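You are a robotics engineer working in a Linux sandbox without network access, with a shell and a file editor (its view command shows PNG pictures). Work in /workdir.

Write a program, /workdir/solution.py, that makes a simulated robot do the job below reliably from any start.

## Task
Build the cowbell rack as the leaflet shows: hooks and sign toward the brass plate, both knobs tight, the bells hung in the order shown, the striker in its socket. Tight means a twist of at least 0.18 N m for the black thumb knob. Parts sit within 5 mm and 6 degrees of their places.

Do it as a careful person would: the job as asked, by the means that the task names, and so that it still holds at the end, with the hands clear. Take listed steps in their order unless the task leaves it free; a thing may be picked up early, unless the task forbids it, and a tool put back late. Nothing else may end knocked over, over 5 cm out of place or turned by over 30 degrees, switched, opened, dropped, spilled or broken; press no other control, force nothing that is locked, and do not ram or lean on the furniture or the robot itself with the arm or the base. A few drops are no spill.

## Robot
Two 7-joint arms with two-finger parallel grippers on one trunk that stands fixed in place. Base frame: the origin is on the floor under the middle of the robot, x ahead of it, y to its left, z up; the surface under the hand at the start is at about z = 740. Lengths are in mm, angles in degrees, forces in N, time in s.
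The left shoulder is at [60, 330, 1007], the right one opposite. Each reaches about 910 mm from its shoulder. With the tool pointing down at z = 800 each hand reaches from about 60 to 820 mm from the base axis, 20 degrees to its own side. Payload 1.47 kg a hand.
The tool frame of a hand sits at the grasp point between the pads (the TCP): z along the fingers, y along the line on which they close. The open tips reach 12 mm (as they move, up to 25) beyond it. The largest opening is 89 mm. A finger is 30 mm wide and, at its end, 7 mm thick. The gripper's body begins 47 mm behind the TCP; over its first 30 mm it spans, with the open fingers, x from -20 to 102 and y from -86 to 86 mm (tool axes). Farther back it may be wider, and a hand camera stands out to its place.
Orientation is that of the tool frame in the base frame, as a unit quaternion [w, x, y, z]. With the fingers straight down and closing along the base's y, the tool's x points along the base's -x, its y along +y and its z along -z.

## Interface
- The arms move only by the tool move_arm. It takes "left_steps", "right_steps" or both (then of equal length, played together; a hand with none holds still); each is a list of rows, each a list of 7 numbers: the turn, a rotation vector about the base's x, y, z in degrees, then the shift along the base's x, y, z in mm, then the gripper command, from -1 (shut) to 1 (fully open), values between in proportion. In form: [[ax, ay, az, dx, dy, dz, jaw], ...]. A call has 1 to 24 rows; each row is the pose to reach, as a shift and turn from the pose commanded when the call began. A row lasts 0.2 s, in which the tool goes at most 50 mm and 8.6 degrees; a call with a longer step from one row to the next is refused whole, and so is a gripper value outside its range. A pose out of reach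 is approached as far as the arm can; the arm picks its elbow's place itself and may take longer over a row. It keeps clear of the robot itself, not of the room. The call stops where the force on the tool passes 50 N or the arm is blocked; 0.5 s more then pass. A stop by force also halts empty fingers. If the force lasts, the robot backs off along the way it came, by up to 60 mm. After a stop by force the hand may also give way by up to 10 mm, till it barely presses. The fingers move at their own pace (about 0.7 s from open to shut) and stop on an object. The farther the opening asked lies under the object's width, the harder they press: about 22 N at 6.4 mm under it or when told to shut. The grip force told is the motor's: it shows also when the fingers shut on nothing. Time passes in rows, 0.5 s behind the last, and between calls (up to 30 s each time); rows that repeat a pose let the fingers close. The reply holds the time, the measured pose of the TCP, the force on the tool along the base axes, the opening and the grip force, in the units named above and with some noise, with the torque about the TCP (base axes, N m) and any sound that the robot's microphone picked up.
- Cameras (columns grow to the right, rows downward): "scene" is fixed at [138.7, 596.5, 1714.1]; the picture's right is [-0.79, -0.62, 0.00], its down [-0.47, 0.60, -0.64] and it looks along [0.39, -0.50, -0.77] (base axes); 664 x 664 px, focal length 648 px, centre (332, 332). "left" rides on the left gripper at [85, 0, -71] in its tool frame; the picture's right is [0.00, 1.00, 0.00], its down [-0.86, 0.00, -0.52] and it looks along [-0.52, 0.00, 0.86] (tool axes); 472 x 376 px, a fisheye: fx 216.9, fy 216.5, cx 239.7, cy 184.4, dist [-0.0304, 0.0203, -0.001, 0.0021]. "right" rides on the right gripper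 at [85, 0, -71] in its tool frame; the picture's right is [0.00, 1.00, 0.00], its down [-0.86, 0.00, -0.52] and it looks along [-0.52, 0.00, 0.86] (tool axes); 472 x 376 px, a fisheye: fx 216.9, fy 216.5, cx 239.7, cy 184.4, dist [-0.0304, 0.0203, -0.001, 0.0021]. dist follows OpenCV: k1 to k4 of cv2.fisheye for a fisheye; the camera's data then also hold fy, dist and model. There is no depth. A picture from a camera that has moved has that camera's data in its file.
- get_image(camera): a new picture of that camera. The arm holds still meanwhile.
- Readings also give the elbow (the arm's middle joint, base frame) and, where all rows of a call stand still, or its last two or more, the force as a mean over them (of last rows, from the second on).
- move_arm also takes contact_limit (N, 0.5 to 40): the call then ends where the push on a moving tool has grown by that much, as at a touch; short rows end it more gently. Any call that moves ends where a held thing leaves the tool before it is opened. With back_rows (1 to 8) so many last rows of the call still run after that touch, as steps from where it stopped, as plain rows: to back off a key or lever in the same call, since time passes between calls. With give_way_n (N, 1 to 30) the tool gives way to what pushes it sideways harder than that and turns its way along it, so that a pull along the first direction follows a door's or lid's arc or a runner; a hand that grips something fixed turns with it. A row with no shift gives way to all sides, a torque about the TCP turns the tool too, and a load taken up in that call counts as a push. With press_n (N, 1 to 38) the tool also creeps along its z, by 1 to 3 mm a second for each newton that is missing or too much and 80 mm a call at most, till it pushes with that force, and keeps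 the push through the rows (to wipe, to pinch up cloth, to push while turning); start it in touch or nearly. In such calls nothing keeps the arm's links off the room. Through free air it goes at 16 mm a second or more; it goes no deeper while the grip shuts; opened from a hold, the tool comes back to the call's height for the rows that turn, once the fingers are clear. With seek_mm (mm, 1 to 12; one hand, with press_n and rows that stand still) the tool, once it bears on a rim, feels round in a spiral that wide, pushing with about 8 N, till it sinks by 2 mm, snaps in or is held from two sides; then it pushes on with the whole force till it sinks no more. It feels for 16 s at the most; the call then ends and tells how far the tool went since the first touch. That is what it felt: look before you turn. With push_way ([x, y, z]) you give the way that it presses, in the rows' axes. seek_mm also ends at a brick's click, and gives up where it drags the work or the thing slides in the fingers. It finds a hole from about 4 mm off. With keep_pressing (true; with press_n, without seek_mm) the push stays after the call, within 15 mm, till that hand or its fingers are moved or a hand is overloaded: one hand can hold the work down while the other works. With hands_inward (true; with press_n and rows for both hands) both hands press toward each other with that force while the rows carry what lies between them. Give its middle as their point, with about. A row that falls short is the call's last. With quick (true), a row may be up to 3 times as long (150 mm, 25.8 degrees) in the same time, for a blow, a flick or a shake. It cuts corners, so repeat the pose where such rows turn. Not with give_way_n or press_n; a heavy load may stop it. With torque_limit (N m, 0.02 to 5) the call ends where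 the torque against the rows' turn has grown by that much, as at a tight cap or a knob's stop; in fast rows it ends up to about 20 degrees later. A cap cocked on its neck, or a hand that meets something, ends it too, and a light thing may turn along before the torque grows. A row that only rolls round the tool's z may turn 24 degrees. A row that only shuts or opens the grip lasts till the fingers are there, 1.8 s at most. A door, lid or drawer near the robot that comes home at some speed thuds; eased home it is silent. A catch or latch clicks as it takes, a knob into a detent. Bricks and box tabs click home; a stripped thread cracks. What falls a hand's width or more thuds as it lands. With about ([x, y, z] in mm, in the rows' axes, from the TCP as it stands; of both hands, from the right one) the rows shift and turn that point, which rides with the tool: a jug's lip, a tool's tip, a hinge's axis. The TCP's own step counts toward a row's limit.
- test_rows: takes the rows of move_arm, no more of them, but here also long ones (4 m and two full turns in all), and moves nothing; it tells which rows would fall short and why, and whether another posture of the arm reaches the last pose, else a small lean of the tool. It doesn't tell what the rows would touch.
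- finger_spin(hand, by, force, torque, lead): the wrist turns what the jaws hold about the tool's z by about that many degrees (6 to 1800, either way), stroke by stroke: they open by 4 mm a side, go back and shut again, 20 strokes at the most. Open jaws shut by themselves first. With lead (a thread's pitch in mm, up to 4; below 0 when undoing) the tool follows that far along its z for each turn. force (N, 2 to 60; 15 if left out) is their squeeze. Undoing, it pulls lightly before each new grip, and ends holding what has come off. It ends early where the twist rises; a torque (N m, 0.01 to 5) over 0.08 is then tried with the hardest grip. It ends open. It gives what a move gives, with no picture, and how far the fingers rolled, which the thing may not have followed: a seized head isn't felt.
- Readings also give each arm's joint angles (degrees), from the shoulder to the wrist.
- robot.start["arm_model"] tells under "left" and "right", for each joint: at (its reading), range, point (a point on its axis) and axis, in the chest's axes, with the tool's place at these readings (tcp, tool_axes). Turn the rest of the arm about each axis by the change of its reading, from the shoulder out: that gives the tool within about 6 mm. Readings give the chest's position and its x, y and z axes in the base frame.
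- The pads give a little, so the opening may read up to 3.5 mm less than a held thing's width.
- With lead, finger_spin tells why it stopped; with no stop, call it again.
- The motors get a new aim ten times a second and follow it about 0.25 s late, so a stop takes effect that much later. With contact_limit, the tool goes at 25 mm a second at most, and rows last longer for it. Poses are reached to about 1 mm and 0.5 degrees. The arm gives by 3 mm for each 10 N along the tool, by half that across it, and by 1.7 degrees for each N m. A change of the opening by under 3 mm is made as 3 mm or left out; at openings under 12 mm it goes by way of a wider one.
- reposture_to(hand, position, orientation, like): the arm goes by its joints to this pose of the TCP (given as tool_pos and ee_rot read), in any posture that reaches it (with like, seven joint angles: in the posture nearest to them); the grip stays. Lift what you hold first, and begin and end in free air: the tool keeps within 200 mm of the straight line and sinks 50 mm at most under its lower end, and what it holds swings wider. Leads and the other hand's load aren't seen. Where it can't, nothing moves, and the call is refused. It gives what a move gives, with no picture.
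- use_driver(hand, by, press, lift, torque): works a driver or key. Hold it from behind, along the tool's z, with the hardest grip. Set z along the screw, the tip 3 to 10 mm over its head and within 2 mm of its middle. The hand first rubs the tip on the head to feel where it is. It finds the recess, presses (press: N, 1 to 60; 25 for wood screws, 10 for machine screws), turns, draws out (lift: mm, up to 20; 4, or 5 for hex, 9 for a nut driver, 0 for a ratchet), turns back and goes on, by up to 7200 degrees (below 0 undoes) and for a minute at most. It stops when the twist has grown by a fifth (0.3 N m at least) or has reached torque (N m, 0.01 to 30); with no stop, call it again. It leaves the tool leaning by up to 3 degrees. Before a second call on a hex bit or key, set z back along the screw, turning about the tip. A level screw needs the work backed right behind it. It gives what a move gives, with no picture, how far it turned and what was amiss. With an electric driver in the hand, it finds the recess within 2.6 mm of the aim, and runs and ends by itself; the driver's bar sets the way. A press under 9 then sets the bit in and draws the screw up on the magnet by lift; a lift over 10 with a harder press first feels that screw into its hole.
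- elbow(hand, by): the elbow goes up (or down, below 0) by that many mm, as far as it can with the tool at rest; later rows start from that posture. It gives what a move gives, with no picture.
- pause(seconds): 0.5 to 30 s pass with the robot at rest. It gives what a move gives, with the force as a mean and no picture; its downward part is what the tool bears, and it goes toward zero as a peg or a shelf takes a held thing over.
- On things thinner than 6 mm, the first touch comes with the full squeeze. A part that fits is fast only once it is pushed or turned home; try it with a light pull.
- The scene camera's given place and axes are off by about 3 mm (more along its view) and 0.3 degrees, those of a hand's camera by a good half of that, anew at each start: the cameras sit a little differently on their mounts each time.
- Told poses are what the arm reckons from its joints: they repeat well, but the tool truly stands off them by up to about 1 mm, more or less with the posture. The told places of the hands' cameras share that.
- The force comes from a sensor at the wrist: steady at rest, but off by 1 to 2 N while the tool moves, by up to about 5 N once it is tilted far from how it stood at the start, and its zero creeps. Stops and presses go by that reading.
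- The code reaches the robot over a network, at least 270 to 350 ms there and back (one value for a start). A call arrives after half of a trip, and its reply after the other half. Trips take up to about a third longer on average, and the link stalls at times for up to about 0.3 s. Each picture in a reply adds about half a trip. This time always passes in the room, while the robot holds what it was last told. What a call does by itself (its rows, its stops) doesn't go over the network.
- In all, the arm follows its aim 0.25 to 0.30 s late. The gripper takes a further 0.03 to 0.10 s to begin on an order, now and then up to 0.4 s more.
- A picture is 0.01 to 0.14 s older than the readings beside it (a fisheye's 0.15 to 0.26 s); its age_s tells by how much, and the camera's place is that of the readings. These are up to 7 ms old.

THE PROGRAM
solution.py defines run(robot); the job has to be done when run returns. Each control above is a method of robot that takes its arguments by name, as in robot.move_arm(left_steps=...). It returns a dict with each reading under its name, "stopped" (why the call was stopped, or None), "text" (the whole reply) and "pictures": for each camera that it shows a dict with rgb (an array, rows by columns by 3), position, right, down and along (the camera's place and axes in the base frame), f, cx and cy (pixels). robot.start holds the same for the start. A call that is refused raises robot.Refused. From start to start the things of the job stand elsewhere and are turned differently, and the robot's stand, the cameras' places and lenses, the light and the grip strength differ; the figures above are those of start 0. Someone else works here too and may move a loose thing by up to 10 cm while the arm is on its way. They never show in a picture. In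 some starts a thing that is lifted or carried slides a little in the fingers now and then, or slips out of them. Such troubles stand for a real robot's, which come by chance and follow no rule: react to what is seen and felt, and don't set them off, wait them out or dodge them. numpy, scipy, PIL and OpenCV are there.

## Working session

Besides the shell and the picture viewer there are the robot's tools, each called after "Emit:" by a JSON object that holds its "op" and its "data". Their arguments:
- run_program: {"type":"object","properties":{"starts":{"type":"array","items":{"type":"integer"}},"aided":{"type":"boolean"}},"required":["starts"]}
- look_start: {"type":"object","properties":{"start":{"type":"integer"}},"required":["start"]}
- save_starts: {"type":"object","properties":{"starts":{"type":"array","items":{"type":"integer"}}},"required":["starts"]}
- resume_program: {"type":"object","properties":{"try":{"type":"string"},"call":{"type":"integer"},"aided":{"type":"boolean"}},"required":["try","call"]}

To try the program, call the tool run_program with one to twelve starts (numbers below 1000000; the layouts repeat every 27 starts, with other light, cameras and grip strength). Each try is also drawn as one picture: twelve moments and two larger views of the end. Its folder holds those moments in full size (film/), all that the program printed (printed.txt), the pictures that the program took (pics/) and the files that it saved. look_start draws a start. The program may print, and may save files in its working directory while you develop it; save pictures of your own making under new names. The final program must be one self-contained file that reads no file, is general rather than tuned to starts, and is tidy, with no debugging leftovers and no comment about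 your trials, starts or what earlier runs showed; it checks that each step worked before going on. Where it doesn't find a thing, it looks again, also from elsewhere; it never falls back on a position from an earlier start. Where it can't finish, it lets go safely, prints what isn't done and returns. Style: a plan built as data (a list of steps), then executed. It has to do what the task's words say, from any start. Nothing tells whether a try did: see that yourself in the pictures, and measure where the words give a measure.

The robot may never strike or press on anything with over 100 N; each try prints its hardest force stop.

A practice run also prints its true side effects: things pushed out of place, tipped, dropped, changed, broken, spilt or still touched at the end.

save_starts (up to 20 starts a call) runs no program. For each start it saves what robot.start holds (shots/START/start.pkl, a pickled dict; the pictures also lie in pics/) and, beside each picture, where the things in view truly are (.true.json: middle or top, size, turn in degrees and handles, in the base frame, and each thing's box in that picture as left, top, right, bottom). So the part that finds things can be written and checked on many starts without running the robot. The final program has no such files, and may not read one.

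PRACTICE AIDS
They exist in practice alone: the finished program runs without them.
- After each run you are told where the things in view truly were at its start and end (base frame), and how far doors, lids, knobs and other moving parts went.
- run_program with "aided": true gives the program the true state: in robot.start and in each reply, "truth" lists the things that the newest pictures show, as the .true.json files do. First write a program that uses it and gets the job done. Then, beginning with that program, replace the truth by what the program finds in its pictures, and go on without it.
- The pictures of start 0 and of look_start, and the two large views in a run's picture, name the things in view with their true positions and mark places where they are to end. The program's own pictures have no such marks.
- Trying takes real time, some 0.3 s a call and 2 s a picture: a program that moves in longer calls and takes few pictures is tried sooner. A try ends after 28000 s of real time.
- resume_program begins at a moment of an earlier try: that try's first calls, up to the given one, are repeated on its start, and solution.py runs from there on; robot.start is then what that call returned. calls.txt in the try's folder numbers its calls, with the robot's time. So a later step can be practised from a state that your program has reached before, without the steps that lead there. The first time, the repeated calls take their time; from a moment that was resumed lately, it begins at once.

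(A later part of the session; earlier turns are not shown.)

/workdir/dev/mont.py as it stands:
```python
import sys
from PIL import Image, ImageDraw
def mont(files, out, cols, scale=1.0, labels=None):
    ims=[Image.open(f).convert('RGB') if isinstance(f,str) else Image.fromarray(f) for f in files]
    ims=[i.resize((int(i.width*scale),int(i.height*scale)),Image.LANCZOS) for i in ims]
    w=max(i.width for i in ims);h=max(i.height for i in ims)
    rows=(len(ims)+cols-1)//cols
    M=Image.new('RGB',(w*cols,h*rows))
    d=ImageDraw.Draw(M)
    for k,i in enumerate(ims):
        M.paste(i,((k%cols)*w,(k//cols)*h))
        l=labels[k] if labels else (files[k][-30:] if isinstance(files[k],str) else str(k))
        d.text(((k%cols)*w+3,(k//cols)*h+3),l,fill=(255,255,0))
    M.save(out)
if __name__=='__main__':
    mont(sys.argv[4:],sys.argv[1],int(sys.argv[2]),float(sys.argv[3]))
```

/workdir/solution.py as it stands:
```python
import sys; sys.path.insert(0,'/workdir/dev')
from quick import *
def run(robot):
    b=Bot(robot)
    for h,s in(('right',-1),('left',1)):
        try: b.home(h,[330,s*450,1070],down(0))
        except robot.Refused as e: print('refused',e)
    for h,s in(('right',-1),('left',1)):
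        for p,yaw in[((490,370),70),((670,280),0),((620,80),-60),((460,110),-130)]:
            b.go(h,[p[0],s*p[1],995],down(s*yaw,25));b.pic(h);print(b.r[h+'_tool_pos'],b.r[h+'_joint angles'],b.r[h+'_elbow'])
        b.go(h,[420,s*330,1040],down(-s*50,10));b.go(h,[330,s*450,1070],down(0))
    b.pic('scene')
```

```bash
cd /workdir && cat build.py && cat src/00_head.py src/10_geometry.py src/20_shapes.py
```

```text
import glob,sys
text='\n\n\n'.join(open(f).read().strip('\n') for f in sorted(glob.glob('/workdir/src/[0-9]*.py')))+'\n'
open('/workdir/dev/sol.py','w').write(text)
if len(sys.argv)>1 and sys.argv[1]=='final': open('/workdir/solution.py','w').write(text)
print(text.count('\n'),'lines')
"""Builds the cowbell rack.

Every part has a solid model. The hand cameras find the parts by colour and measure them by their edges; a planner
picks the hand, the grasp and the way; PLAN, near the end of the file, lists the steps. Lengths are in mm, angles
in degrees, and a pose is a 4 x 4 matrix.
"""
from dataclasses import dataclass, field
from functools import cached_property, lru_cache
from itertools import product

import cv2
import numpy as np
from scipy.spatial import ConvexHull
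from scipy.spatial.transform import Rotation

TABLE = 740.0
UP = np.array([0.0, 0.0, 1.0])
HANDS = ('left', 'right')
SIDE = {'left': 1, 'right': -1}


class Trouble(Exception):
    """A step went wrong; it may work when tried again."""
# ---------------------------------------------------------------------------------------------------- geometry

def turn(vector):
    """Rotation matrix of a rotation vector, or of many."""
    return Rotation.from_rotvec(np.array(vector, float), degrees=True).as_matrix()


def turn_of(matrix):
    """Rotation vector of a rotation matrix or a pose, or of many."""
    return Rotation.from_matrix(matrix[..., :3, :3]).as_rotvec(degrees=True)


def pose(at=(0, 0, 0), axes=np.eye(3)):
    at = np.asarray(at, float)
    result = np.zeros(np.broadcast_shapes(at.shape[:-1], axes.shape[:-2]) + (4, 4))
    result[..., :3, :3], result[..., :3, 3], result[..., 3, 3] = axes, at, 1
    return result


def standing(x, y, z, yaw=0.0):
    return pose((x, y, z), turn((0, 0, yaw)))


def inverse(frame):
    return pose(-frame[:3, :3].T @ frame[:3, 3], frame[:3, :3].T)


def carry(frame, points):
    """Points given in a frame, in the frame's parent."""
    return np.asarray(points, float) @ frame[:3, :3].T + frame[:3, 3]


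def shifted(frame, by):
    return pose(frame[..., :3, 3] + by, frame[..., :3, :3])


def length(vectors):
    return np.linalg.norm(vectors, axis=-1)


def unit(vectors):
    return np.asarray(vectors, float) / np.maximum(length(vectors), 1e-9)[..., None]


def dot(a, b):
    return np.sum(a * b, -1)


def angle_between(a, b):
    return np.degrees(np.arctan2(length(np.cross(a, b)), dot(a, b)))


def swing(a, b):
    """The least rotation that takes one direction to another, as a rotation vector."""
    return unit(np.cross(a, b)) * angle_between(a, b)[..., None]


def bearing(vectors):
    return np.degrees(np.arctan2(vectors[..., 1], vectors[..., 0]))


def wrap(angle):
    return (angle + 180) % 360 - 180


def gap(a, b):
    """Distance and angle between two poses."""
    return length(a[:3, 3] - b[:3, 3]), length(turn_of(a[:3, :3] @ b[:3, :3].T))
# ---------------------------------------------------------------------------------------------------- solid models

def ring(half_x, half_y, z, at=(0, 0), bevel=0.0):
    """A level rectangle, with cut corners if bevelled."""
    a, b = half_x, half_y
    corners = [(a, b - bevel), (a - bevel, b), (bevel - a, b), (-a, b - bevel)] if bevel else [(a, b), (-a, b)]
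    corners += [(-x, -y) for x, y in corners]
    return np.array([(at[0] + x, at[1] + y, z) for x, y in corners], float)


def circle(centre, radius, axis=UP, sides=16):
    axis = unit(axis)
    across = unit(np.cross((0, 1, 0) if abs(axis[2]) > 0.9 else UP, axis))
    angles = np.arange(sides)[:, None] * 2 * np.pi / sides
    return centre + radius * (np.cos(angles) * across + np.sin(angles) * np.cross(axis, across))


def box(colour, half_x, half_y, low, high, at=(0, 0)):
    return colour, ring(half_x, half_y, low, at), ring(half_x, half_y, high, at)


def rod(colour, a, b, radius, end_radius=None, sides=16):
    axis = np.subtract(b, a)
    return colour, circle(a, radius, axis, sides), circle(b, end_radius or radius, axis, sides)


def spindle(colour, *profile):
    """Solids turned about z, from (z, radius) pairs."""
    return [rod(colour, (0, 0, low), (0, 0, high), a, b, 20) for (low, a), (high, b) in zip(profile, profile[1:])]


class Shape:
    """Convex solids, each a colour and two rings that it is spanned between, and outlines drawn on their tops."""

    def __init__(self, solids, marks=(), front=None):
        self.solids, self.marks, self.front = solids, marks, front
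        self.corners = np.vstack([np.vstack(rings) for _, *rings in solids])
        self.middle = (self.corners.min(0) + self.corners.max(0)) / 2
        self.radius = length(self.corners - self.middle).max()
        self.faces = []
        for _, low, high in solids:
            next_low, next_high = np.roll(low, -1, 0), np.roll(high, -1, 0)
            normals = unit(np.vstack([np.cross(next_high - low, high - next_low),
                                      np.cross(low, next_low).sum(0), np.cross(high, next_high).sum(0)]))
            spots = np.vstack([(low + next_high) / 2, low[0], high[0]])
            normals *= np.sign(dot(normals, spots - (low + high).mean(0) / 2))[:, None]
            self.faces.append(np.c_[normals, dot(normals, spots)])
        self.planes = np.vstack(self.faces)
        self.first_plane = np.cumsum([0] + [len(faces) for faces in self.faces[:-1]])

    def distance(self, points):
        """About how far the points lie outside."""
        heights = points @ self.planes[:, :3].T - self.planes[:, 3]
        return np.maximum.reduceat(heights, self.first_plane, 1).min(1)

    def hides(self, eye, points, margin=0.0):
        """Which points the shape, grown by the margin, hides from the eye; all in its own frame."""
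        rays, hidden = points - eye, np.zeros(len(points), bool)
        nearest = np.clip(rays @ (self.middle - eye) / dot(rays, rays), 0, 1)[:, None] * rays + eye
        close = length(nearest - self.middle) < self.radius + 2 * abs(margin)
        rate = rays[close] @ self.planes[:, :3].T
        crossing = (self.planes[:, 3] + margin - self.planes[:, :3] @ eye) / np.where(rate == 0, 1e-12, rate)
        enter = np.maximum.reduceat(np.where(rate < 0, crossing, 0), self.first_plane, 1)
        leave = np.minimum.reduceat(np.where(rate >= 0, crossing, 1), self.first_plane, 1)
        hidden[close] = np.any(np.maximum(enter, 0) < np.minimum(leave, 1), 1)
        return hidden

    @cached_property
    def boxes(self):
        """The frames and half sizes of boxes round the solids."""
        frames, halves = [], []
        for (_, *rings), faces in zip(self.solids, self.faces):
            z = faces[-1, :3]
            y = unit(np.cross(z, (1, 0, 0) if abs(z[0]) < 0.9 else UP))
            axes = np.c_[np.cross(y, z), y, z]
            corners = np.vstack(rings) @ axes
            frames.append(pose(axes @ (corners.max(0) + corners.min(0)) / 2, axes))
            halves.append(np.ptp(corners, axis=0) / 2)
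        return np.array(frames), np.array(halves)

    @cached_property
    def edges(self):
        """Points along the edges: place, step to the next, the normals on both sides, and if it is a crease."""
        lines = []
        for (_, low, high), faces in zip(self.solids, self.faces):
            normals = faces[:, :3]
            for i in range(len(low)):
                lines += [(low[i - 1], low[i], normals[:-2][i - 1], normals[-2]),
                          (high[i - 1], high[i], normals[:-2][i - 1], normals[-1]),
                          (low[i], high[i], normals[:-2][i - 1], normals[i])]
        creased = [a @ b < 0.68 for _, _, a, b in lines]
        for outline in self.marks:
            lines += [(a, b, UP, UP) for a, b in zip(outline, np.roll(outline, -1, 0))]
            creased += [True] * len(outline)
        start, end, first, second = (np.array(column) for column in zip(*lines))
        counts = np.ceil(length(end - start) / np.clip(self.radius / 30, 2, 5)).astype(int)
        line = np.repeat(np.arange(len(lines)), counts)
        steps = ((end - start) / counts[:, None])[line]
        places = start[line] + steps * np.concatenate([np.arange(n) + 0.5 for n in counts])[:, None]
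        return places, steps, first[line], second[line], np.array(creased)[line]

    @cached_property
    def skin(self):
        """Points spread over the surface: place, normal and colour."""
        random, samples = np.random.default_rng(0), []
        hulls = [ConvexHull(np.vstack(rings)) for _, *rings in self.solids]
        for (colour, *_), hull in zip(self.solids, hulls):
            a, b, c = triangles = hull.points[hull.simplices.T]
            areas = length(np.cross(b - a, c - a))
            count = int(10 + 260 * hull.area / sum(other.area for other in hulls))
            chosen = np.searchsorted(np.cumsum(areas) / areas.sum(), (np.arange(count) + 0.5) / count)
            places = np.einsum('nk,knj->nj', random.dirichlet((2, 2, 2), count), triangles[:, chosen])
            for place, normal in zip(places, hull.equations[chosen, :3]):
                samples.append((place, normal, self.front if self.front and normal[1] < -0.9 else colour))
        places, normals, colours = (np.array(column) for column in zip(*samples))
        outer = (self.distance(places + 0.3 * normals) > 0) & (colours != 'steel')
        return places[outer], normals[outer], colours[outer]


@dataclass(eq=False)
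class Pinch:
    """A place where a part can be held: its middle, the axis that the jaws close on, and the widths there."""
    centre: tuple
    axis: int
    width: float
    least: float = None
    cost: float = 0.0


@dataclass(eq=False)
class Kind:
    """A kind of thing. It looks the same `folds` times round its z and may lie on each side named in `downs`."""
    shape: Shape
    folds: int = 1
    downs: tuple = ()
    pinches: tuple = ()
    weight: float = 0.0

    @cached_property
    def twins(self):
        return pose(axes=turn(np.outer(np.arange(self.folds), UP) * 360 / self.folds))

    @cached_property
    def rests(self):
        """Its poses on a level surface at z = 0, with its middle over the origin; upright first."""
        rests = []
        for down in ((0, 0, -1), *self.downs):
            axes = turn((180, 0, 0) if down[2] == 1 else swing(unit(down), -UP))
            x, y, _ = axes @ self.shape.middle
            rests.append(pose((-x, -y, -(self.shape.corners @ axes[2]).min()), axes))
        return rests

    def twin_near(self, frame, other):
        """Of the poses that look like this one, the one that is turned most like the other."""
        twins = frame @ self.twins
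        return twins[np.argmax(np.einsum('nij,ij->n', twins[:, :3, :3], other[:3, :3]))]


PLATE, SOCKET_TOP, POST_HEIGHT, BEAM_HEIGHT, SLOT_TOP = 20.0, 50.0, 150.0, 18.0, 27.0
POST_X, POST_Y = 168.0, 22.3
STRIKER_AT = (173.1, -43.8)
HOOKS_X, HOOK_TIP_Y, HOOK_Z = (-111.0, -37.0, 37.0, 111.0), -54.5, 9.0
ROUND = 24


def base_kind():
    sockets = [(x, POST_Y) for x in (-POST_X, POST_X)]
    solids = [box('slate', 195, 62, 0, 19.2), box('yellow', 45, 8, 19.2, 20.4, (0, -52)),
              rod('black', (*STRIKER_AT, 19.2), (*STRIKER_AT, 48), 11)]
    solids += [box('black', 15.3, 15.3, 19.2, SOCKET_TOP, at) for at in sockets]
    return Kind(Shape(solids, [ring(13.1, 13.1, SOCKET_TOP, at) for at in sockets] + [circle((*STRIKER_AT, 48), 8.2)]))


def beam_kind():
    solids = [box('wood', 190, 14, 0, BEAM_HEIGHT), box('wood', 76.1, 12, BEAM_HEIGHT, SLOT_TOP)]
    for x in HOOKS_X:
        solids += [rod('yellow', (x, -14, HOOK_Z), (x, -23.2, HOOK_Z), 5, sides=10),
                   rod('yellow', (x, -23.2, HOOK_Z), (x, HOOK_TIP_Y, HOOK_Z), 2.5, sides=10),
                   rod('yellow', (x, HOOK_TIP_Y, HOOK_Z), (x, HOOK_TIP_Y, 16), 2.5, sides=10)]
    marks = [ring(71.2, 7.5, SLOT_TOP)] + [circle((x, 0, BEAM_HEIGHT), 3.7, sides=10) for x in (-POST_X, POST_X)]
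    return Kind(Shape(solids, marks), 1, ((0, 1, 0), (0, 0, 1)), (Pinch((0, 0, 12), 1, 28),), 1.7)


def bell_kind(colour, mouth, shoulder, top):
    """A cowbell, from the half sizes of its mouth and its shoulder and the height of its loop."""
    body = top - 27.5
    solids = [(colour, ring(*mouth, 0, bevel=5.1), ring(*shoulder, body, bevel=4.1))]
    for side in (-1, 1):
        roof = [np.array([(x, -5, z), (x, 5, z), (x, 5, z - 2.2), (x, -5, z - 2.2)])
                for x, z in ((side * 13.3, top - 7.8), (0, top))]
        solids += [box(colour, 1.1, 5, body, top - 8.8, (side * 12.2, 0)), (colour, *roof)]
    slopes = np.subtract(mouth, shoulder) / body
    pinches = [Pinch((0, 0, top - 15), 0, 26.6)]
    pinches += [Pinch((0, 0, body - 16), axis, 2 * mouth[axis], 2 * shoulder[axis], 60) for axis in (0, 1)]
    return Kind(Shape(solids), 2, ((0, 1, slopes[1]), (1, 0, slopes[0])), pinches, 1.0)


def leaflet_kind():
    slope = pose((0, -96, 8), turn((-30, 0, 0)))
    board = ('white', *(carry(slope, ring(210, 1.5, z, (0, 1.5))) for z in (0, 297)))
    return Kind(Shape([board, box('white', 210, 96, 0, 3)]))


POST = Kind(Shape([box('wood', 11, 11, 0, POST_HEIGHT), rod('steel', (0, 0, POST_HEIGHT), (0, 0, 177), 3, sides=10)]),
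            4, ((1, 0, 0),), (Pinch((0, 0, 128), 1, 22), Pinch((0, 0, 95), 1, 22, cost=20)), 0.7)
KNOB = Kind(Shape(spindle('black', (0, 14), (16, 14), (22, 7.8))),
            ROUND, ((1, 0, 0), (0, 0, 1)), (Pinch((0, 0, 9), 1, 28),), 0.2)
KINDS = {
    'leaflet': leaflet_kind(),
    'base': base_kind(),
    'holder': Kind(Shape([box('wood', 90, 30, 0, 12), rod('wood', (0, 0, 12), (0, 0, 38), 10),
                          *(box('wood', 16.8, 16.8, 12, 38, (x, 0)) for x in (-60, 60))]), 2),
    'beam': beam_kind(),
    'first post': POST,
    'second post': POST,
    'striker': Kind(Shape([rod('wood', (0, 0, 0), (0, 0, 84), 6, sides=12),
                           *spindle('red', (84, 8), (89, 11.5), (101, 11.5), (106, 7))]),
                    ROUND, ((1, 0, -0.06),), (Pinch((0, 0, 95), 1, 23), Pinch((0, 0, 62), 1, 12, cost=40)), 0.3),
    'sign': Kind(Shape([box('wood', 70, 6, 0, 50)], front='white'), 1, ((0, 1, 0), (0, -1, 0), (1, 0, 0), (-1, 0, 0)),
                 (Pinch((0, 0, 34), 1, 12), *(Pinch((x, 0, 34), 1, 12, cost=40) for x in (-30, 30)),
                  *(Pinch((x, 0, 25), 2, 50, cost=40) for x in (-30, 30))), 0.5),
    'red bell': bell_kind('red', (31, 21.2), (22.6, 14), 83),
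    'yellow bell': bell_kind('yellow', (27.7, 19), (20.2, 12.5), 76.6),
    'green bell': bell_kind('green', (24.3, 16.5), (17.6, 10.8), 70.8),
    'white bell': bell_kind('white', (21.5, 14.7), (16, 9.8), 65.7),
    'first knob': KNOB,
    'second knob': KNOB,
}
```

```bash
cd /workdir && cat src/30_robot.py src/40_vision.py
```

```text
# ---------------------------------------------------------------------------------------------------- robot model

UPPER_ARM, FOREARM, FOREARM_BEND, WRIST_BACK, WRIST_OFFSET = 297.7, 351.2, 12.75, 247.0, 76.0
STRETCH, MOST_ROLL, MOST_LEAN, FULL_OPENING = 636.0, 150.0, 61.0, 88.9
CAMERA = pose((85, 0, -70.5), np.array([[0, -0.856, -0.517], [1, 0, 0], [0, -0.517, 0.856]]))


def shoulder(hand):
    return np.array([60.0, 330.0 * SIDE[hand], 1007.0])


def fingertip(opening):
    """How far the fingers reach beyond the TCP."""
    return 25 - 13 * (opening / FULL_OPENING) ** 2


def tool_axes(yaw, lean=(0, 0, 0)):
    """The fingers down and the camera's side toward the yaw, then leaned by a level rotation vector."""
    return turn(lean) @ turn(np.multiply.outer(yaw, UP)) @ np.diag([1.0, -1.0, -1.0])


@lru_cache(maxsize=None)
def gripper(opening, shut=None):
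    """The hand's shape in the tool's frame; with `shut`, all that its fingers sweep in closing to that width."""
    inner, outer, tip = (shut or opening) / 2, opening / 2, fingertip(shut or opening)
    spans = [((-24, 28), (-52, 52), (-78, -45)), ((-39, 39), (-52, 52), (-180, -78)),
             ((-59, -39), (-18, 18), (-124, -76)), ((70, 110), (-17, 17), (-102, -60)), ((39, 70), (-8, 8), (-128, -92))]
    for side in (-1, 1):
        spans += [((-15.5, 15.5), (side * inner, side * (outer + 12)), (tip - 40, tip)),
                  ((-15, 15), (side * inner, side * (outer + 30)), (tip - 54, tip - 40)),
                  ((-15, 15), (side * inner, side * min(87, outer + 52)), (-82, tip - 54))]
    return Shape([box('black', np.ptp(x) / 2, np.ptp(y) / 2, *z, (np.mean(x), np.mean(y))) for x, y, z in spans])


@lru_cache(maxsize=None)
def fingers(opening):
    """The fingers' shape as their own camera sees them."""
    solids, inner, tip = [], opening / 2, fingertip(opening)
    for side in (-1, 1):
        solids += [box('black', 15, 5.5, tip - 42, tip, (0, side * (inner + 5))),
                   ('black', ring(15, 11, tip - 34, (0, side * (inner + 11))),
                    ring(16, 32, tip - 64, (0, side * (inner + 28))))]
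    return Shape(solids)


class Postures:
    """How an arm stands, with its elbow up, at many poses of its tool."""

    def __init__(self, hand, tools):
        self.tools, x, z = tools, tools[:, :3, 0], tools[:, :3, 2]
        back = tools[:, :3, 3] - WRIST_BACK * z - shoulder(hand)
        forearm = unit(unit(back * (1, 1, 0)) - 0.2 * UP)
        for _ in range(4):
            self.outward = unit(forearm - dot(forearm, z)[:, None] * z)
            wrist = back - WRIST_OFFSET * self.outward
            span, level = length(wrist), unit(wrist * (1, 1, 0))
            bend = np.arccos(np.clip((span ** 2 + FOREARM ** 2 - UPPER_ARM ** 2) / (2 * span * FOREARM), -1, 1))
            slope = (np.arcsin(wrist[:, 2] / span) - bend)[:, None]
            forearm = level * np.cos(slope - np.radians(FOREARM_BEND)) + UP * np.sin(slope - np.radians(FOREARM_BEND))
        self.wrist, self.along = wrist + shoulder(hand), level * np.cos(slope) + UP * np.sin(slope)
        self.roll = np.degrees(np.arctan2(dot(np.cross(x, self.outward), z), dot(x, self.outward)))
        self.span, self.lean, self.pitch = span, angle_between(z, -UP), angle_between(forearm, z)
        self.nearness = length(wrist[:, :2])

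    def slack(self, roll=None):
        """How far each posture is inside the arm's limits, in mm or degrees; below zero outside."""
        roll = self.roll if roll is None else roll
        return np.min([STRETCH - self.span, self.nearness - 130, self.tools[:, 0, 3] - 240,
                       MOST_ROLL - abs(roll), self.pitch - 14, MOST_LEAN - self.lean], 0)

    def strain(self):
        """What the postures cost: an upright tool and an arm that is neither stretched nor twisted are best."""
        return self.lean + 0.015 * self.lean ** 2 + 0.1 * abs(self.roll) + np.maximum(self.span - 590, 0) * 0.7

    def boxes(self, shape, held=None):
        """The boxes of the wrist, the forearm, the hand's shape and a held thing's boxes, in the base frame."""
        z, across = self.tools[:, :3, 2], unit(np.cross(UP, self.along))
        wrist = pose(self.wrist + 38 * self.outward + 12 * z,
                     np.stack([self.outward, np.cross(z, self.outward), z], -1))
        forearm = pose(self.wrist - self.along * 160, np.stack([self.along, across, np.cross(self.along, across)], -1))
        frames, halves = (np.concatenate(both) for both in zip(shape.boxes, held)) if held else shape.boxes
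        return (np.concatenate([wrist[:, None], forearm[:, None], self.tools[:, None] @ frames], 1),
                np.vstack([(80, 62, 56), (200, 70, 50), halves]))


def clearance(moving, fixed, enough=25.0):
    """For each of many sets of boxes, about how far it is from the fixed boxes; `enough` at most."""
    (frames, halves), (others, other_halves) = moving, fixed
    centres = frames[:, :, :3, 3].reshape(-1, 3)
    reach = np.tile(length(halves), len(frames)) + enough
    result = np.full(len(frames), enough)
    pairs = [np.flatnonzero(np.all(abs((centres - other[:3, 3]) @ other[:3, :3]) - half < reach[:, None], 1))
             for other, half in zip(others, other_halves)]
    i, j = np.concatenate(pairs), np.repeat(np.arange(len(others)), [len(p) for p in pairs])
    a, b, first, second = halves[i % len(halves)], other_halves[j], frames.reshape(-1, 4, 4)[i, :3], others[j, :3]
    axes = first[:, :, :3].transpose(0, 2, 1) @ second[:, :, :3]
    apart = np.einsum('nij,ni->nj', first[:, :, :3], second[:, :, 3] - first[:, :, 3])
    spread = abs(axes)
    room = np.maximum((abs(apart) - a - np.einsum('nij,nj->ni', spread, b)).max(1),
                      (abs(np.einsum('nij,ni->nj', axes, apart)) - b - np.einsum('nij,ni->nj', spread, a)).max(1))
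    i, a, b, axes, apart, spread, room = (values[room < enough] for values in (i, a, b, axes, apart, spread, room))
    p, q = [1, 2, 0], [2, 0, 1]
    crossed = (abs(apart[:, q, None] * axes[:, p] - apart[:, p, None] * axes[:, q])
               - a[:, p, None] * spread[:, q] - a[:, q, None] * spread[:, p]
               - b[:, None, p] * spread[:, :, q] - b[:, None, q] * spread[:, :, p])
    sines = np.sqrt(np.maximum(1 - axes ** 2, 1e-9))
    crossed = np.where(sines > 0.05, crossed / sines, -np.inf).max((1, 2), initial=-np.inf)
    np.minimum.at(result, i // len(halves), np.maximum(room, crossed))
    return result


def boxes_of(placed):
    """The boxes of several (shape, pose) pairs."""
    return (np.concatenate([frame @ shape.boxes[0] for shape, frame in placed]),
            np.concatenate([shape.boxes[1] for shape, _ in placed]))
# ---------------------------------------------------------------------------------------------------- vision

# Colours against the table's: the means and spreads of log(red / green), log(blue / green) and log(brightness).
COLOURS = {
    'table': [((0, 0, 0), (0.1, 0.1, 0.3))],
}
CONTRAST = np.array([[0.33, 0.34, 0.33], [0.8, -0.8, 0], [0.35, 0.35, -0.7]], np.float32)

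# How far a fit may shift (mm) and turn (degrees) a thing, along and about the axes of its anchor.
RESTING = (5, 5, 0.3, 0.1, 0.1, 5)
FITTED = (2, 2, 1, 1, 1, 2)
LOOSE = (5, 5, 5, 8, 8, 8)
PINCHED = (4, 0.25, 4, 0.25, 6, 0.25)


def twist(values):
    return pose(values[:3], turn(values[3:6]))


@dataclass(eq=False)
class Guess:
    """Where a thing is thought to be, and how far off that may be; the anchor is level at its middle if not given."""
    name: str
    frame: np.ndarray
    freedom: tuple = RESTING
    anchor: np.ndarray = None

    def __post_init__(self):
        self.shape = KINDS[self.name].shape
        if self.anchor is None:
            self.anchor = pose(carry(self.frame, self.shape.middle))

    def moved(self, values):
        return self.anchor @ twist(values) @ inverse(self.anchor) @ self.frame


class Mount:
    """How a camera truly sits against its told place, and how well that is known."""

    def __init__(self):
        self.error, self.information = np.zeros(6), np.diag(1 / np.array([2, 2, 2, 0.25, 0.25, 0.25]) ** 2)
        self.table_colour = np.array([-0.25, -0.15, 4.8])


class View:
    """A hand camera's picture. `screens` are the robot's own parts in it, as (shape, pose, margin)."""

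    def __init__(self, picture, mount, screens):
        self.lens, self.mount, self.screens = picture, mount, screens
        left, _, right = np.linalg.svd(np.array([picture[key] for key in ('right', 'down', 'along')], float).T)
        self.told = pose(picture['position'], left @ right)
        rgb = np.asarray(picture['rgb'], np.float32)
        self.image = cv2.GaussianBlur(rgb @ CONTRAST.T, (0, 0), 0.6)
        rows, columns = np.indices(rgb.shape[:2])
        x, y = (columns + 0.5 - picture['cx']) / picture['f'], (rows + 0.5 - picture['cy']) / picture['fy']
        angles = np.interp(np.hypot(x, y), self.spread(np.linspace(0, 1.5, 80)), np.linspace(0, 1.5, 80))
        self.rays = np.dstack([unit(np.dstack([x, y])) * np.sin(angles)[..., None], np.cos(angles)])[1::3, 1::3]
        self.valid = (np.hypot(x, y) < 1.05) & (rows > 2) & (y < 0.555)
        self.clear = self.valid & ~self.covered(screens)
        self.colours = self.classify(np.log(cv2.GaussianBlur(rgb, (0, 0), 0.8) + 10))

    @property
    def frame(self):
        return self.told @ twist(self.mount.error)

    def spread(self, angles):
        return angles * np.polyval([*self.lens['dist'][::-1], 1], angles ** 2)

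    def project(self, points, frame):
        local = (points - frame[:3, 3]) @ frame[:3, :3]
        aside = np.maximum(np.hypot(local[..., 0], local[..., 1]), 1e-9)
        scale = self.spread(np.minimum(np.arctan2(aside, local[..., 2]), 1.5)) / aside
        focus, centre = (self.lens['f'], self.lens['fy']), (self.lens['cx'] - 0.5, self.lens['cy'] - 0.5)
        return local[..., :2] * scale[..., None] * focus + centre

    @staticmethod
    def pick(image, pixels):
        """The image's values at the pixels."""
        column, row = np.moveaxis(np.rint(pixels).astype(int), -1, 0)
        return image[row.clip(0, image.shape[0] - 1), column.clip(0, image.shape[1] - 1)]

    def covered(self, screens):
        """Which pixels show one of the shapes."""
        frame = self.frame
        mask = hidden(frame[:3, 3], carry(frame, 3000 * self.rays.reshape(-1, 3)), screens)
        mask = mask.reshape(self.rays.shape[:2]).repeat(3, 0).repeat(3, 1)
        return np.pad(mask, 2, 'edge')[2:, 2:][:self.valid.shape[0], :self.valid.shape[1]]

    def classify(self, logs):
        """For each colour, how likely it is at each pixel."""
        tones = np.dstack([logs[..., 0] - logs[..., 1], logs[..., 2] - logs[..., 1], logs.mean(2)])
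        rays, samples = self.rays @ self.frame[:3, :3].T, tones[1::3, 1::3]
        spots = self.frame[:3, 3] + rays * ((self.frame[2, 3] - TABLE) / np.maximum(-rays[..., 2:], 1e-3))
        bare = (self.clear[1::3, 1::3] & (abs(spots[..., 0] - 700) < 400) & (abs(spots[..., 1]) < 700)
                & np.all(abs(samples - self.mount.table_colour) < (0.2, 0.3, 1.2), 2) & (samples[..., 0] < -0.08))
        if bare.sum() > 400:
            self.mount.table_colour = np.median(samples[bare], 0)
        self.tones = tones = (tones - self.mount.table_colour).astype(np.float32)
        likely = {name: sum(np.exp(-0.5 * np.sum(((tones - np.float32(mean)) / np.float32(spread)) ** 2, 2))
                            / np.float32(np.prod(spread)) for mean, spread in blobs)
                  for name, blobs in COLOURS.items()}
        total = sum(likely.values()) + 0.3
        return {name: value / total for name, value in likely.items()}

    def shows(self, points, frame, screens):
        """The pixels of the points, and which of them can be seen."""
        pixels = self.project(points, frame)
        seen = self.pick(self.valid, pixels)
        seen[seen] = ~hidden(frame[:3, 3], points[seen], [*self.screens, *screens])
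        return pixels, seen

    def edges(self, shape, place, frame, screens, reach):
        """A shape's edge points that show, and the picture's edges near them.

        Gives the points, how a point's shift moves it across its edge in the picture, the offsets and strengths
        of the picture's edges, and each point's weight.
        """
        points, steps, first, second, creased = shape.edges
        rays = carry(inverse(place), frame[:3, 3]) - points
        first, second = dot(rays, first) > 0, dot(rays, second) > 0
        index = np.flatnonzero((first != second) | (creased & first & second))
        pixels, seen = self.shows(carry(place, points[index]), frame, [(shape, place, -0.15), *screens])
        points, steps, pixels = carry(place, points[index[seen]]), steps[index[seen]], pixels[seen]
        if len(points) < 8:
            return None
        slopes = np.stack([self.project(points + 0.1 * axis, frame) - pixels for axis in np.eye(3)], 2) * 10
        along = np.einsum('nij,nj->ni', slopes, steps @ place[:3, :3].T)
        across = unit(along)[:, ::-1] * (1, -1)
        offsets = np.arange(-reach - 1.5, reach + 1.6, 0.5)
        lines = pixels[:, None] + offsets[:, None] * across[:, None]
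        profile = sum(cv2.remap(self.image, np.float32(lines + side * unit(along)[:, None]), None, cv2.INTER_CUBIC,
                                borderMode=cv2.BORDER_REPLICATE) for side in (-1.3, 0, 1.3)) / 3
        change = length(profile[:, 4:] - profile[:, :-4])
        before, here, after = change[:, :-2], change[:, 1:-1], change[:, 2:]
        peak = (here > before) & (here >= after)
        offsets = offsets[3:-3] + peak * 0.25 * (before - after) / np.minimum(before - 2 * here + after, -1e-6)
        contrast = (here / np.sqrt(np.maximum(profile[:, 3:-3, 0] + 30, 20)) / 1.6) ** 3
        strength = peak * contrast / (contrast + 1)
        best = np.argsort(-strength, 1)[:, :4]
        return (points, np.einsum('ni,nij->nj', across, slopes), np.take_along_axis(offsets, best, 1),
                np.take_along_axis(strength, best, 1), np.minimum(length(along) / 3, 1.5))


def hidden(eye, points, screens):
    result = np.zeros(len(points), bool)
    for shape, frame, margin in screens:
        back = inverse(frame)
        result |= shape.hides(carry(back, eye), carry(back, points), margin)
    return result


def screens_of(things, leave_out=()):
    return [(KINDS[name].shape, frame, -0.1) for name, frame in things.items() if name not in leave_out]


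def fit(views, guesses, things, calibrate=False, reach=6):
    """The poses at which the guessed things' edges best meet those in the views; the other things may hide them."""
    mounts = list(dict.fromkeys(view.mount for view in views))
    first_mount = 6 * len(guesses)
    first_view = first_mount + 6 * len(mounts)
    freedom = np.concatenate([guess.freedom for guess in guesses] + [np.full(6 * len(mounts), 1e-3)]
                             + [np.full(3 * len(views), 0.35)])
    prior, values = np.diag(1 / freedom ** 2), np.zeros(len(freedom))
    slots = {mount: first_mount + 6 * i + np.arange(6) for i, mount in enumerate(mounts)}
    for mount in mounts if calibrate else ():
        prior[np.ix_(slots[mount], slots[mount])] = mount.information

    def rates(points, slopes, frame):
        local = slopes @ frame[:3, :3]
        return np.c_[local, np.radians(np.cross(carry(inverse(frame), points), local))]

    for span, wide, narrow in ((reach, reach / 2, 1.8), (4, 1.5, 1), (3, 1, 0.7), (2, 0.6, 0.5)):
        now = {**things, **{guess.name: guess.moved(values[6 * i:]) for i, guess in enumerate(guesses)}}
        blocks = []
        for (v, view), (i, guess) in product(enumerate(views), enumerate(guesses)):
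            own = first_view + 3 * v + np.arange(3)
            frame = view.told @ twist(view.mount.error + values[slots[view.mount]]) @ pose(values[own])
            found = view.edges(guess.shape, now[guess.name], frame, screens_of(now, [guess.name]), span)
            if found:
                points, slopes, *rest = found
                camera = -rates(points, slopes, frame)
                blocks.append((np.r_[6 * i + np.arange(6), slots[view.mount], own],
                               np.c_[rates(points, slopes, guess.anchor), camera, camera[:, :3]], *rest))
        step = np.zeros(len(values))
        for scatter in np.linspace(wide, narrow, 5):
            information, pull = prior.copy(), -prior @ values
            for columns, rate, offsets, strength, weight in blocks:
                belief = strength * np.exp(-0.5 * ((offsets - (rate @ step[columns])[:, None]) / scatter) ** 2)
                belief *= weight[:, None] / (belief.sum(1, keepdims=True) + 0.25) / (4 * scatter ** 2)
                information[np.ix_(columns, columns)] += (rate.T * belief.sum(1)) @ rate
                pull[columns] += rate.T @ dot(belief, offsets)
            step = np.linalg.solve(information, pull)
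        values += step
    for mount in mounts if calibrate else ():
        mount.error = mount.error + values[slots[mount]]
        mount.information = np.linalg.inv(np.linalg.inv(information)[np.ix_(slots[mount], slots[mount])])
    return [guess.moved(values[6 * i:]) for i, guess in enumerate(guesses)]
```

```bash
cd /workdir && cat dev/data.py dev/t_tones.py && cat solution.py && ls dev v runs shots | head -150
```

```text
import sys,pickle,json; sys.path.insert(0,'/workdir/dev')
from sol import *
from mont import mont
np.set_printoptions(suppress=True,precision=2,linewidth=170)
def tool(r,h): return pose(r[h+'_tool_pos'],Rotation.from_quat(r[h+'_ee_rot'],scalar_first=True).as_matrix())
def views_of(L,mounts=None):
    mounts=mounts or {h:Mount() for h in HANDS}
    return [View(r['pictures'][c],mounts[c],[(fingers(round(r[c+'_grip_width'])),tool(r,c),1.)]) for c,r in L if c!='scene']
def truth_of(items):
    out={};seen=set()
    for t in items:
        key=(t['name'],tuple(t['centre']))
        if key in seen: continue
        seen.add(key);n=t['name']
        k=[k for k in KINDS if k not in out and (k.split()[0] in n.split() if 'bell' in k else k.split()[-1] in n.split())]
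        if not k: continue
        F=standing(*t['centre'][:2],t['foot_top_z'][0],t['yaw'])
        out[k[0]]=F@pose((0,21.5,0)) if k[0]=='beam' else F
    if 'holder' not in out and 'striker' in out: out['holder']=out['striker']@standing(0,0,-12,90)
    return out
def draw(v,things,scale=2,gamma=.8,only=None):
    im=cv2.resize(v.lens['rgb'][:315],None,fx=scale,fy=scale,interpolation=cv2.INTER_CUBIC);im=((im/255.)**gamma*255).astype('u1')
    for n,F in things.items():
        if only and n not in only: continue
        e=v.edges(KINDS[n].shape,F,v.frame,screens_of(things,[n]),2)
        for u in v.project(e[0],v.frame) if e else []: cv2.circle(im,tuple(np.rint((u+.5)*scale-.5).astype(int)),0,(0,255,255),-1)
    return im
from data import *
import time
D={};out={}
for s in range(12):
    L=pickle.load(open(f'/workdir/runs/014_start{s}/log.pkl','rb'));t0=time.time()
    V=views_of(L);T=truth_of([t for c,r in L for t in r['truth']]);t1=time.time()
    F=dict(zip(T,fit(V,[Guess(n,f) for n,f in T.items()],{},True)))
    e=np.array([F[n][:3,3]-T[n][:3,3] for n in T])
    print(s,len(T),round(t1-t0,1),round(time.time()-t1,1),V[0].mount.error,V[4].mount.error,e.mean(0),abs(e).max(0),V[0].mount.table_colour,V[4].mount.table_colour)
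    out[s]=(F,V[0].mount.error,V[4].mount.error)
    for v in V:
        for n,f in F.items():
            P,N,C=KINDS[n].shape.skin;W=carry(f,P);face=dot(unit(v.frame[:3,3]-W),N@f[:3,:3].T)
            px,seen=v.shows(W,v.frame,[(KINDS[n].shape,f,-.15)]+screens_of(F,[n]));seen&=face>.25
            for c in set(C): D.setdefault((c,n.split()[-1]),[]).append(v.pick(v.tones,px[seen&(C==c)]))
        g=np.random.default_rng(0).uniform((480,-500,740),(950,550,740),(300,3));px,seen=v.shows(g,v.frame,[(a,b,4.) for a,b,_ in screens_of(F)]);seen&=(g[:,0]<760)|('leaflet' in F)
        D.setdefault(('table',''),[]).append(v.pick(v.tones,px[seen]))
pickle.dump({k:np.vstack(v) for k,v in D.items()},open('/workdir/v/tones.pkl','wb'));pickle.dump(out,open('/workdir/v/fits14.pkl','wb'))
import sys; sys.path.insert(0,'/workdir/dev')
from quick import *
def run(robot):
    b=Bot(robot)
    for h,s in(('right',-1),('left',1)):
        try: b.home(h,[330,s*450,1070],down(0))
        except robot.Refused as e: print('refused',e)
    for h,s in(('right',-1),('left',1)):
        for p,yaw in[((490,370),70),((670,280),0),((620,80),-60),((460,110),-130)]:
            b.go(h,[p[0],s*p[1],995],down(s*yaw,25));b.pic(h);print(b.r[h+'_tool_pos'],b.r[h+'_joint angles'],b.r[h+'_elbow'])
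        b.go(h,[420,s*330,1040],down(-s*50,10));b.go(h,[330,s*450,1070],down(0))
    b.pic('scene')
dev:
__pycache__
data.py
dims.py
fitter.py
geo.py
hand0.py
models0.py
mont.py
quick.py
shapes.py
showfit.py
sol.py
t_tones.py
util.py

runs:
003_start0
004_start8
005_start1
006_start1
007_start10
008_start10
009_start14
010_start14
011_start14
012_start14
013_start14
014_start0
014_start1
014_start10
014_start11
014_start2
014_start3
014_start4
014_start5
014_start6
014_start7
014_start8
014_start9

shots:
0
1
10
11
12
13
14
15
16
17
18
19
2
20
21
22
23
24
25
26
27
28
29
3
30
31
32
33
34
35
36
37
38
39
4
5
6
7
8
9

v:
a.png
b.png
c.png
dims.pkl
fits14.pkl
g.png
st14.pkl
tones.pkl
```

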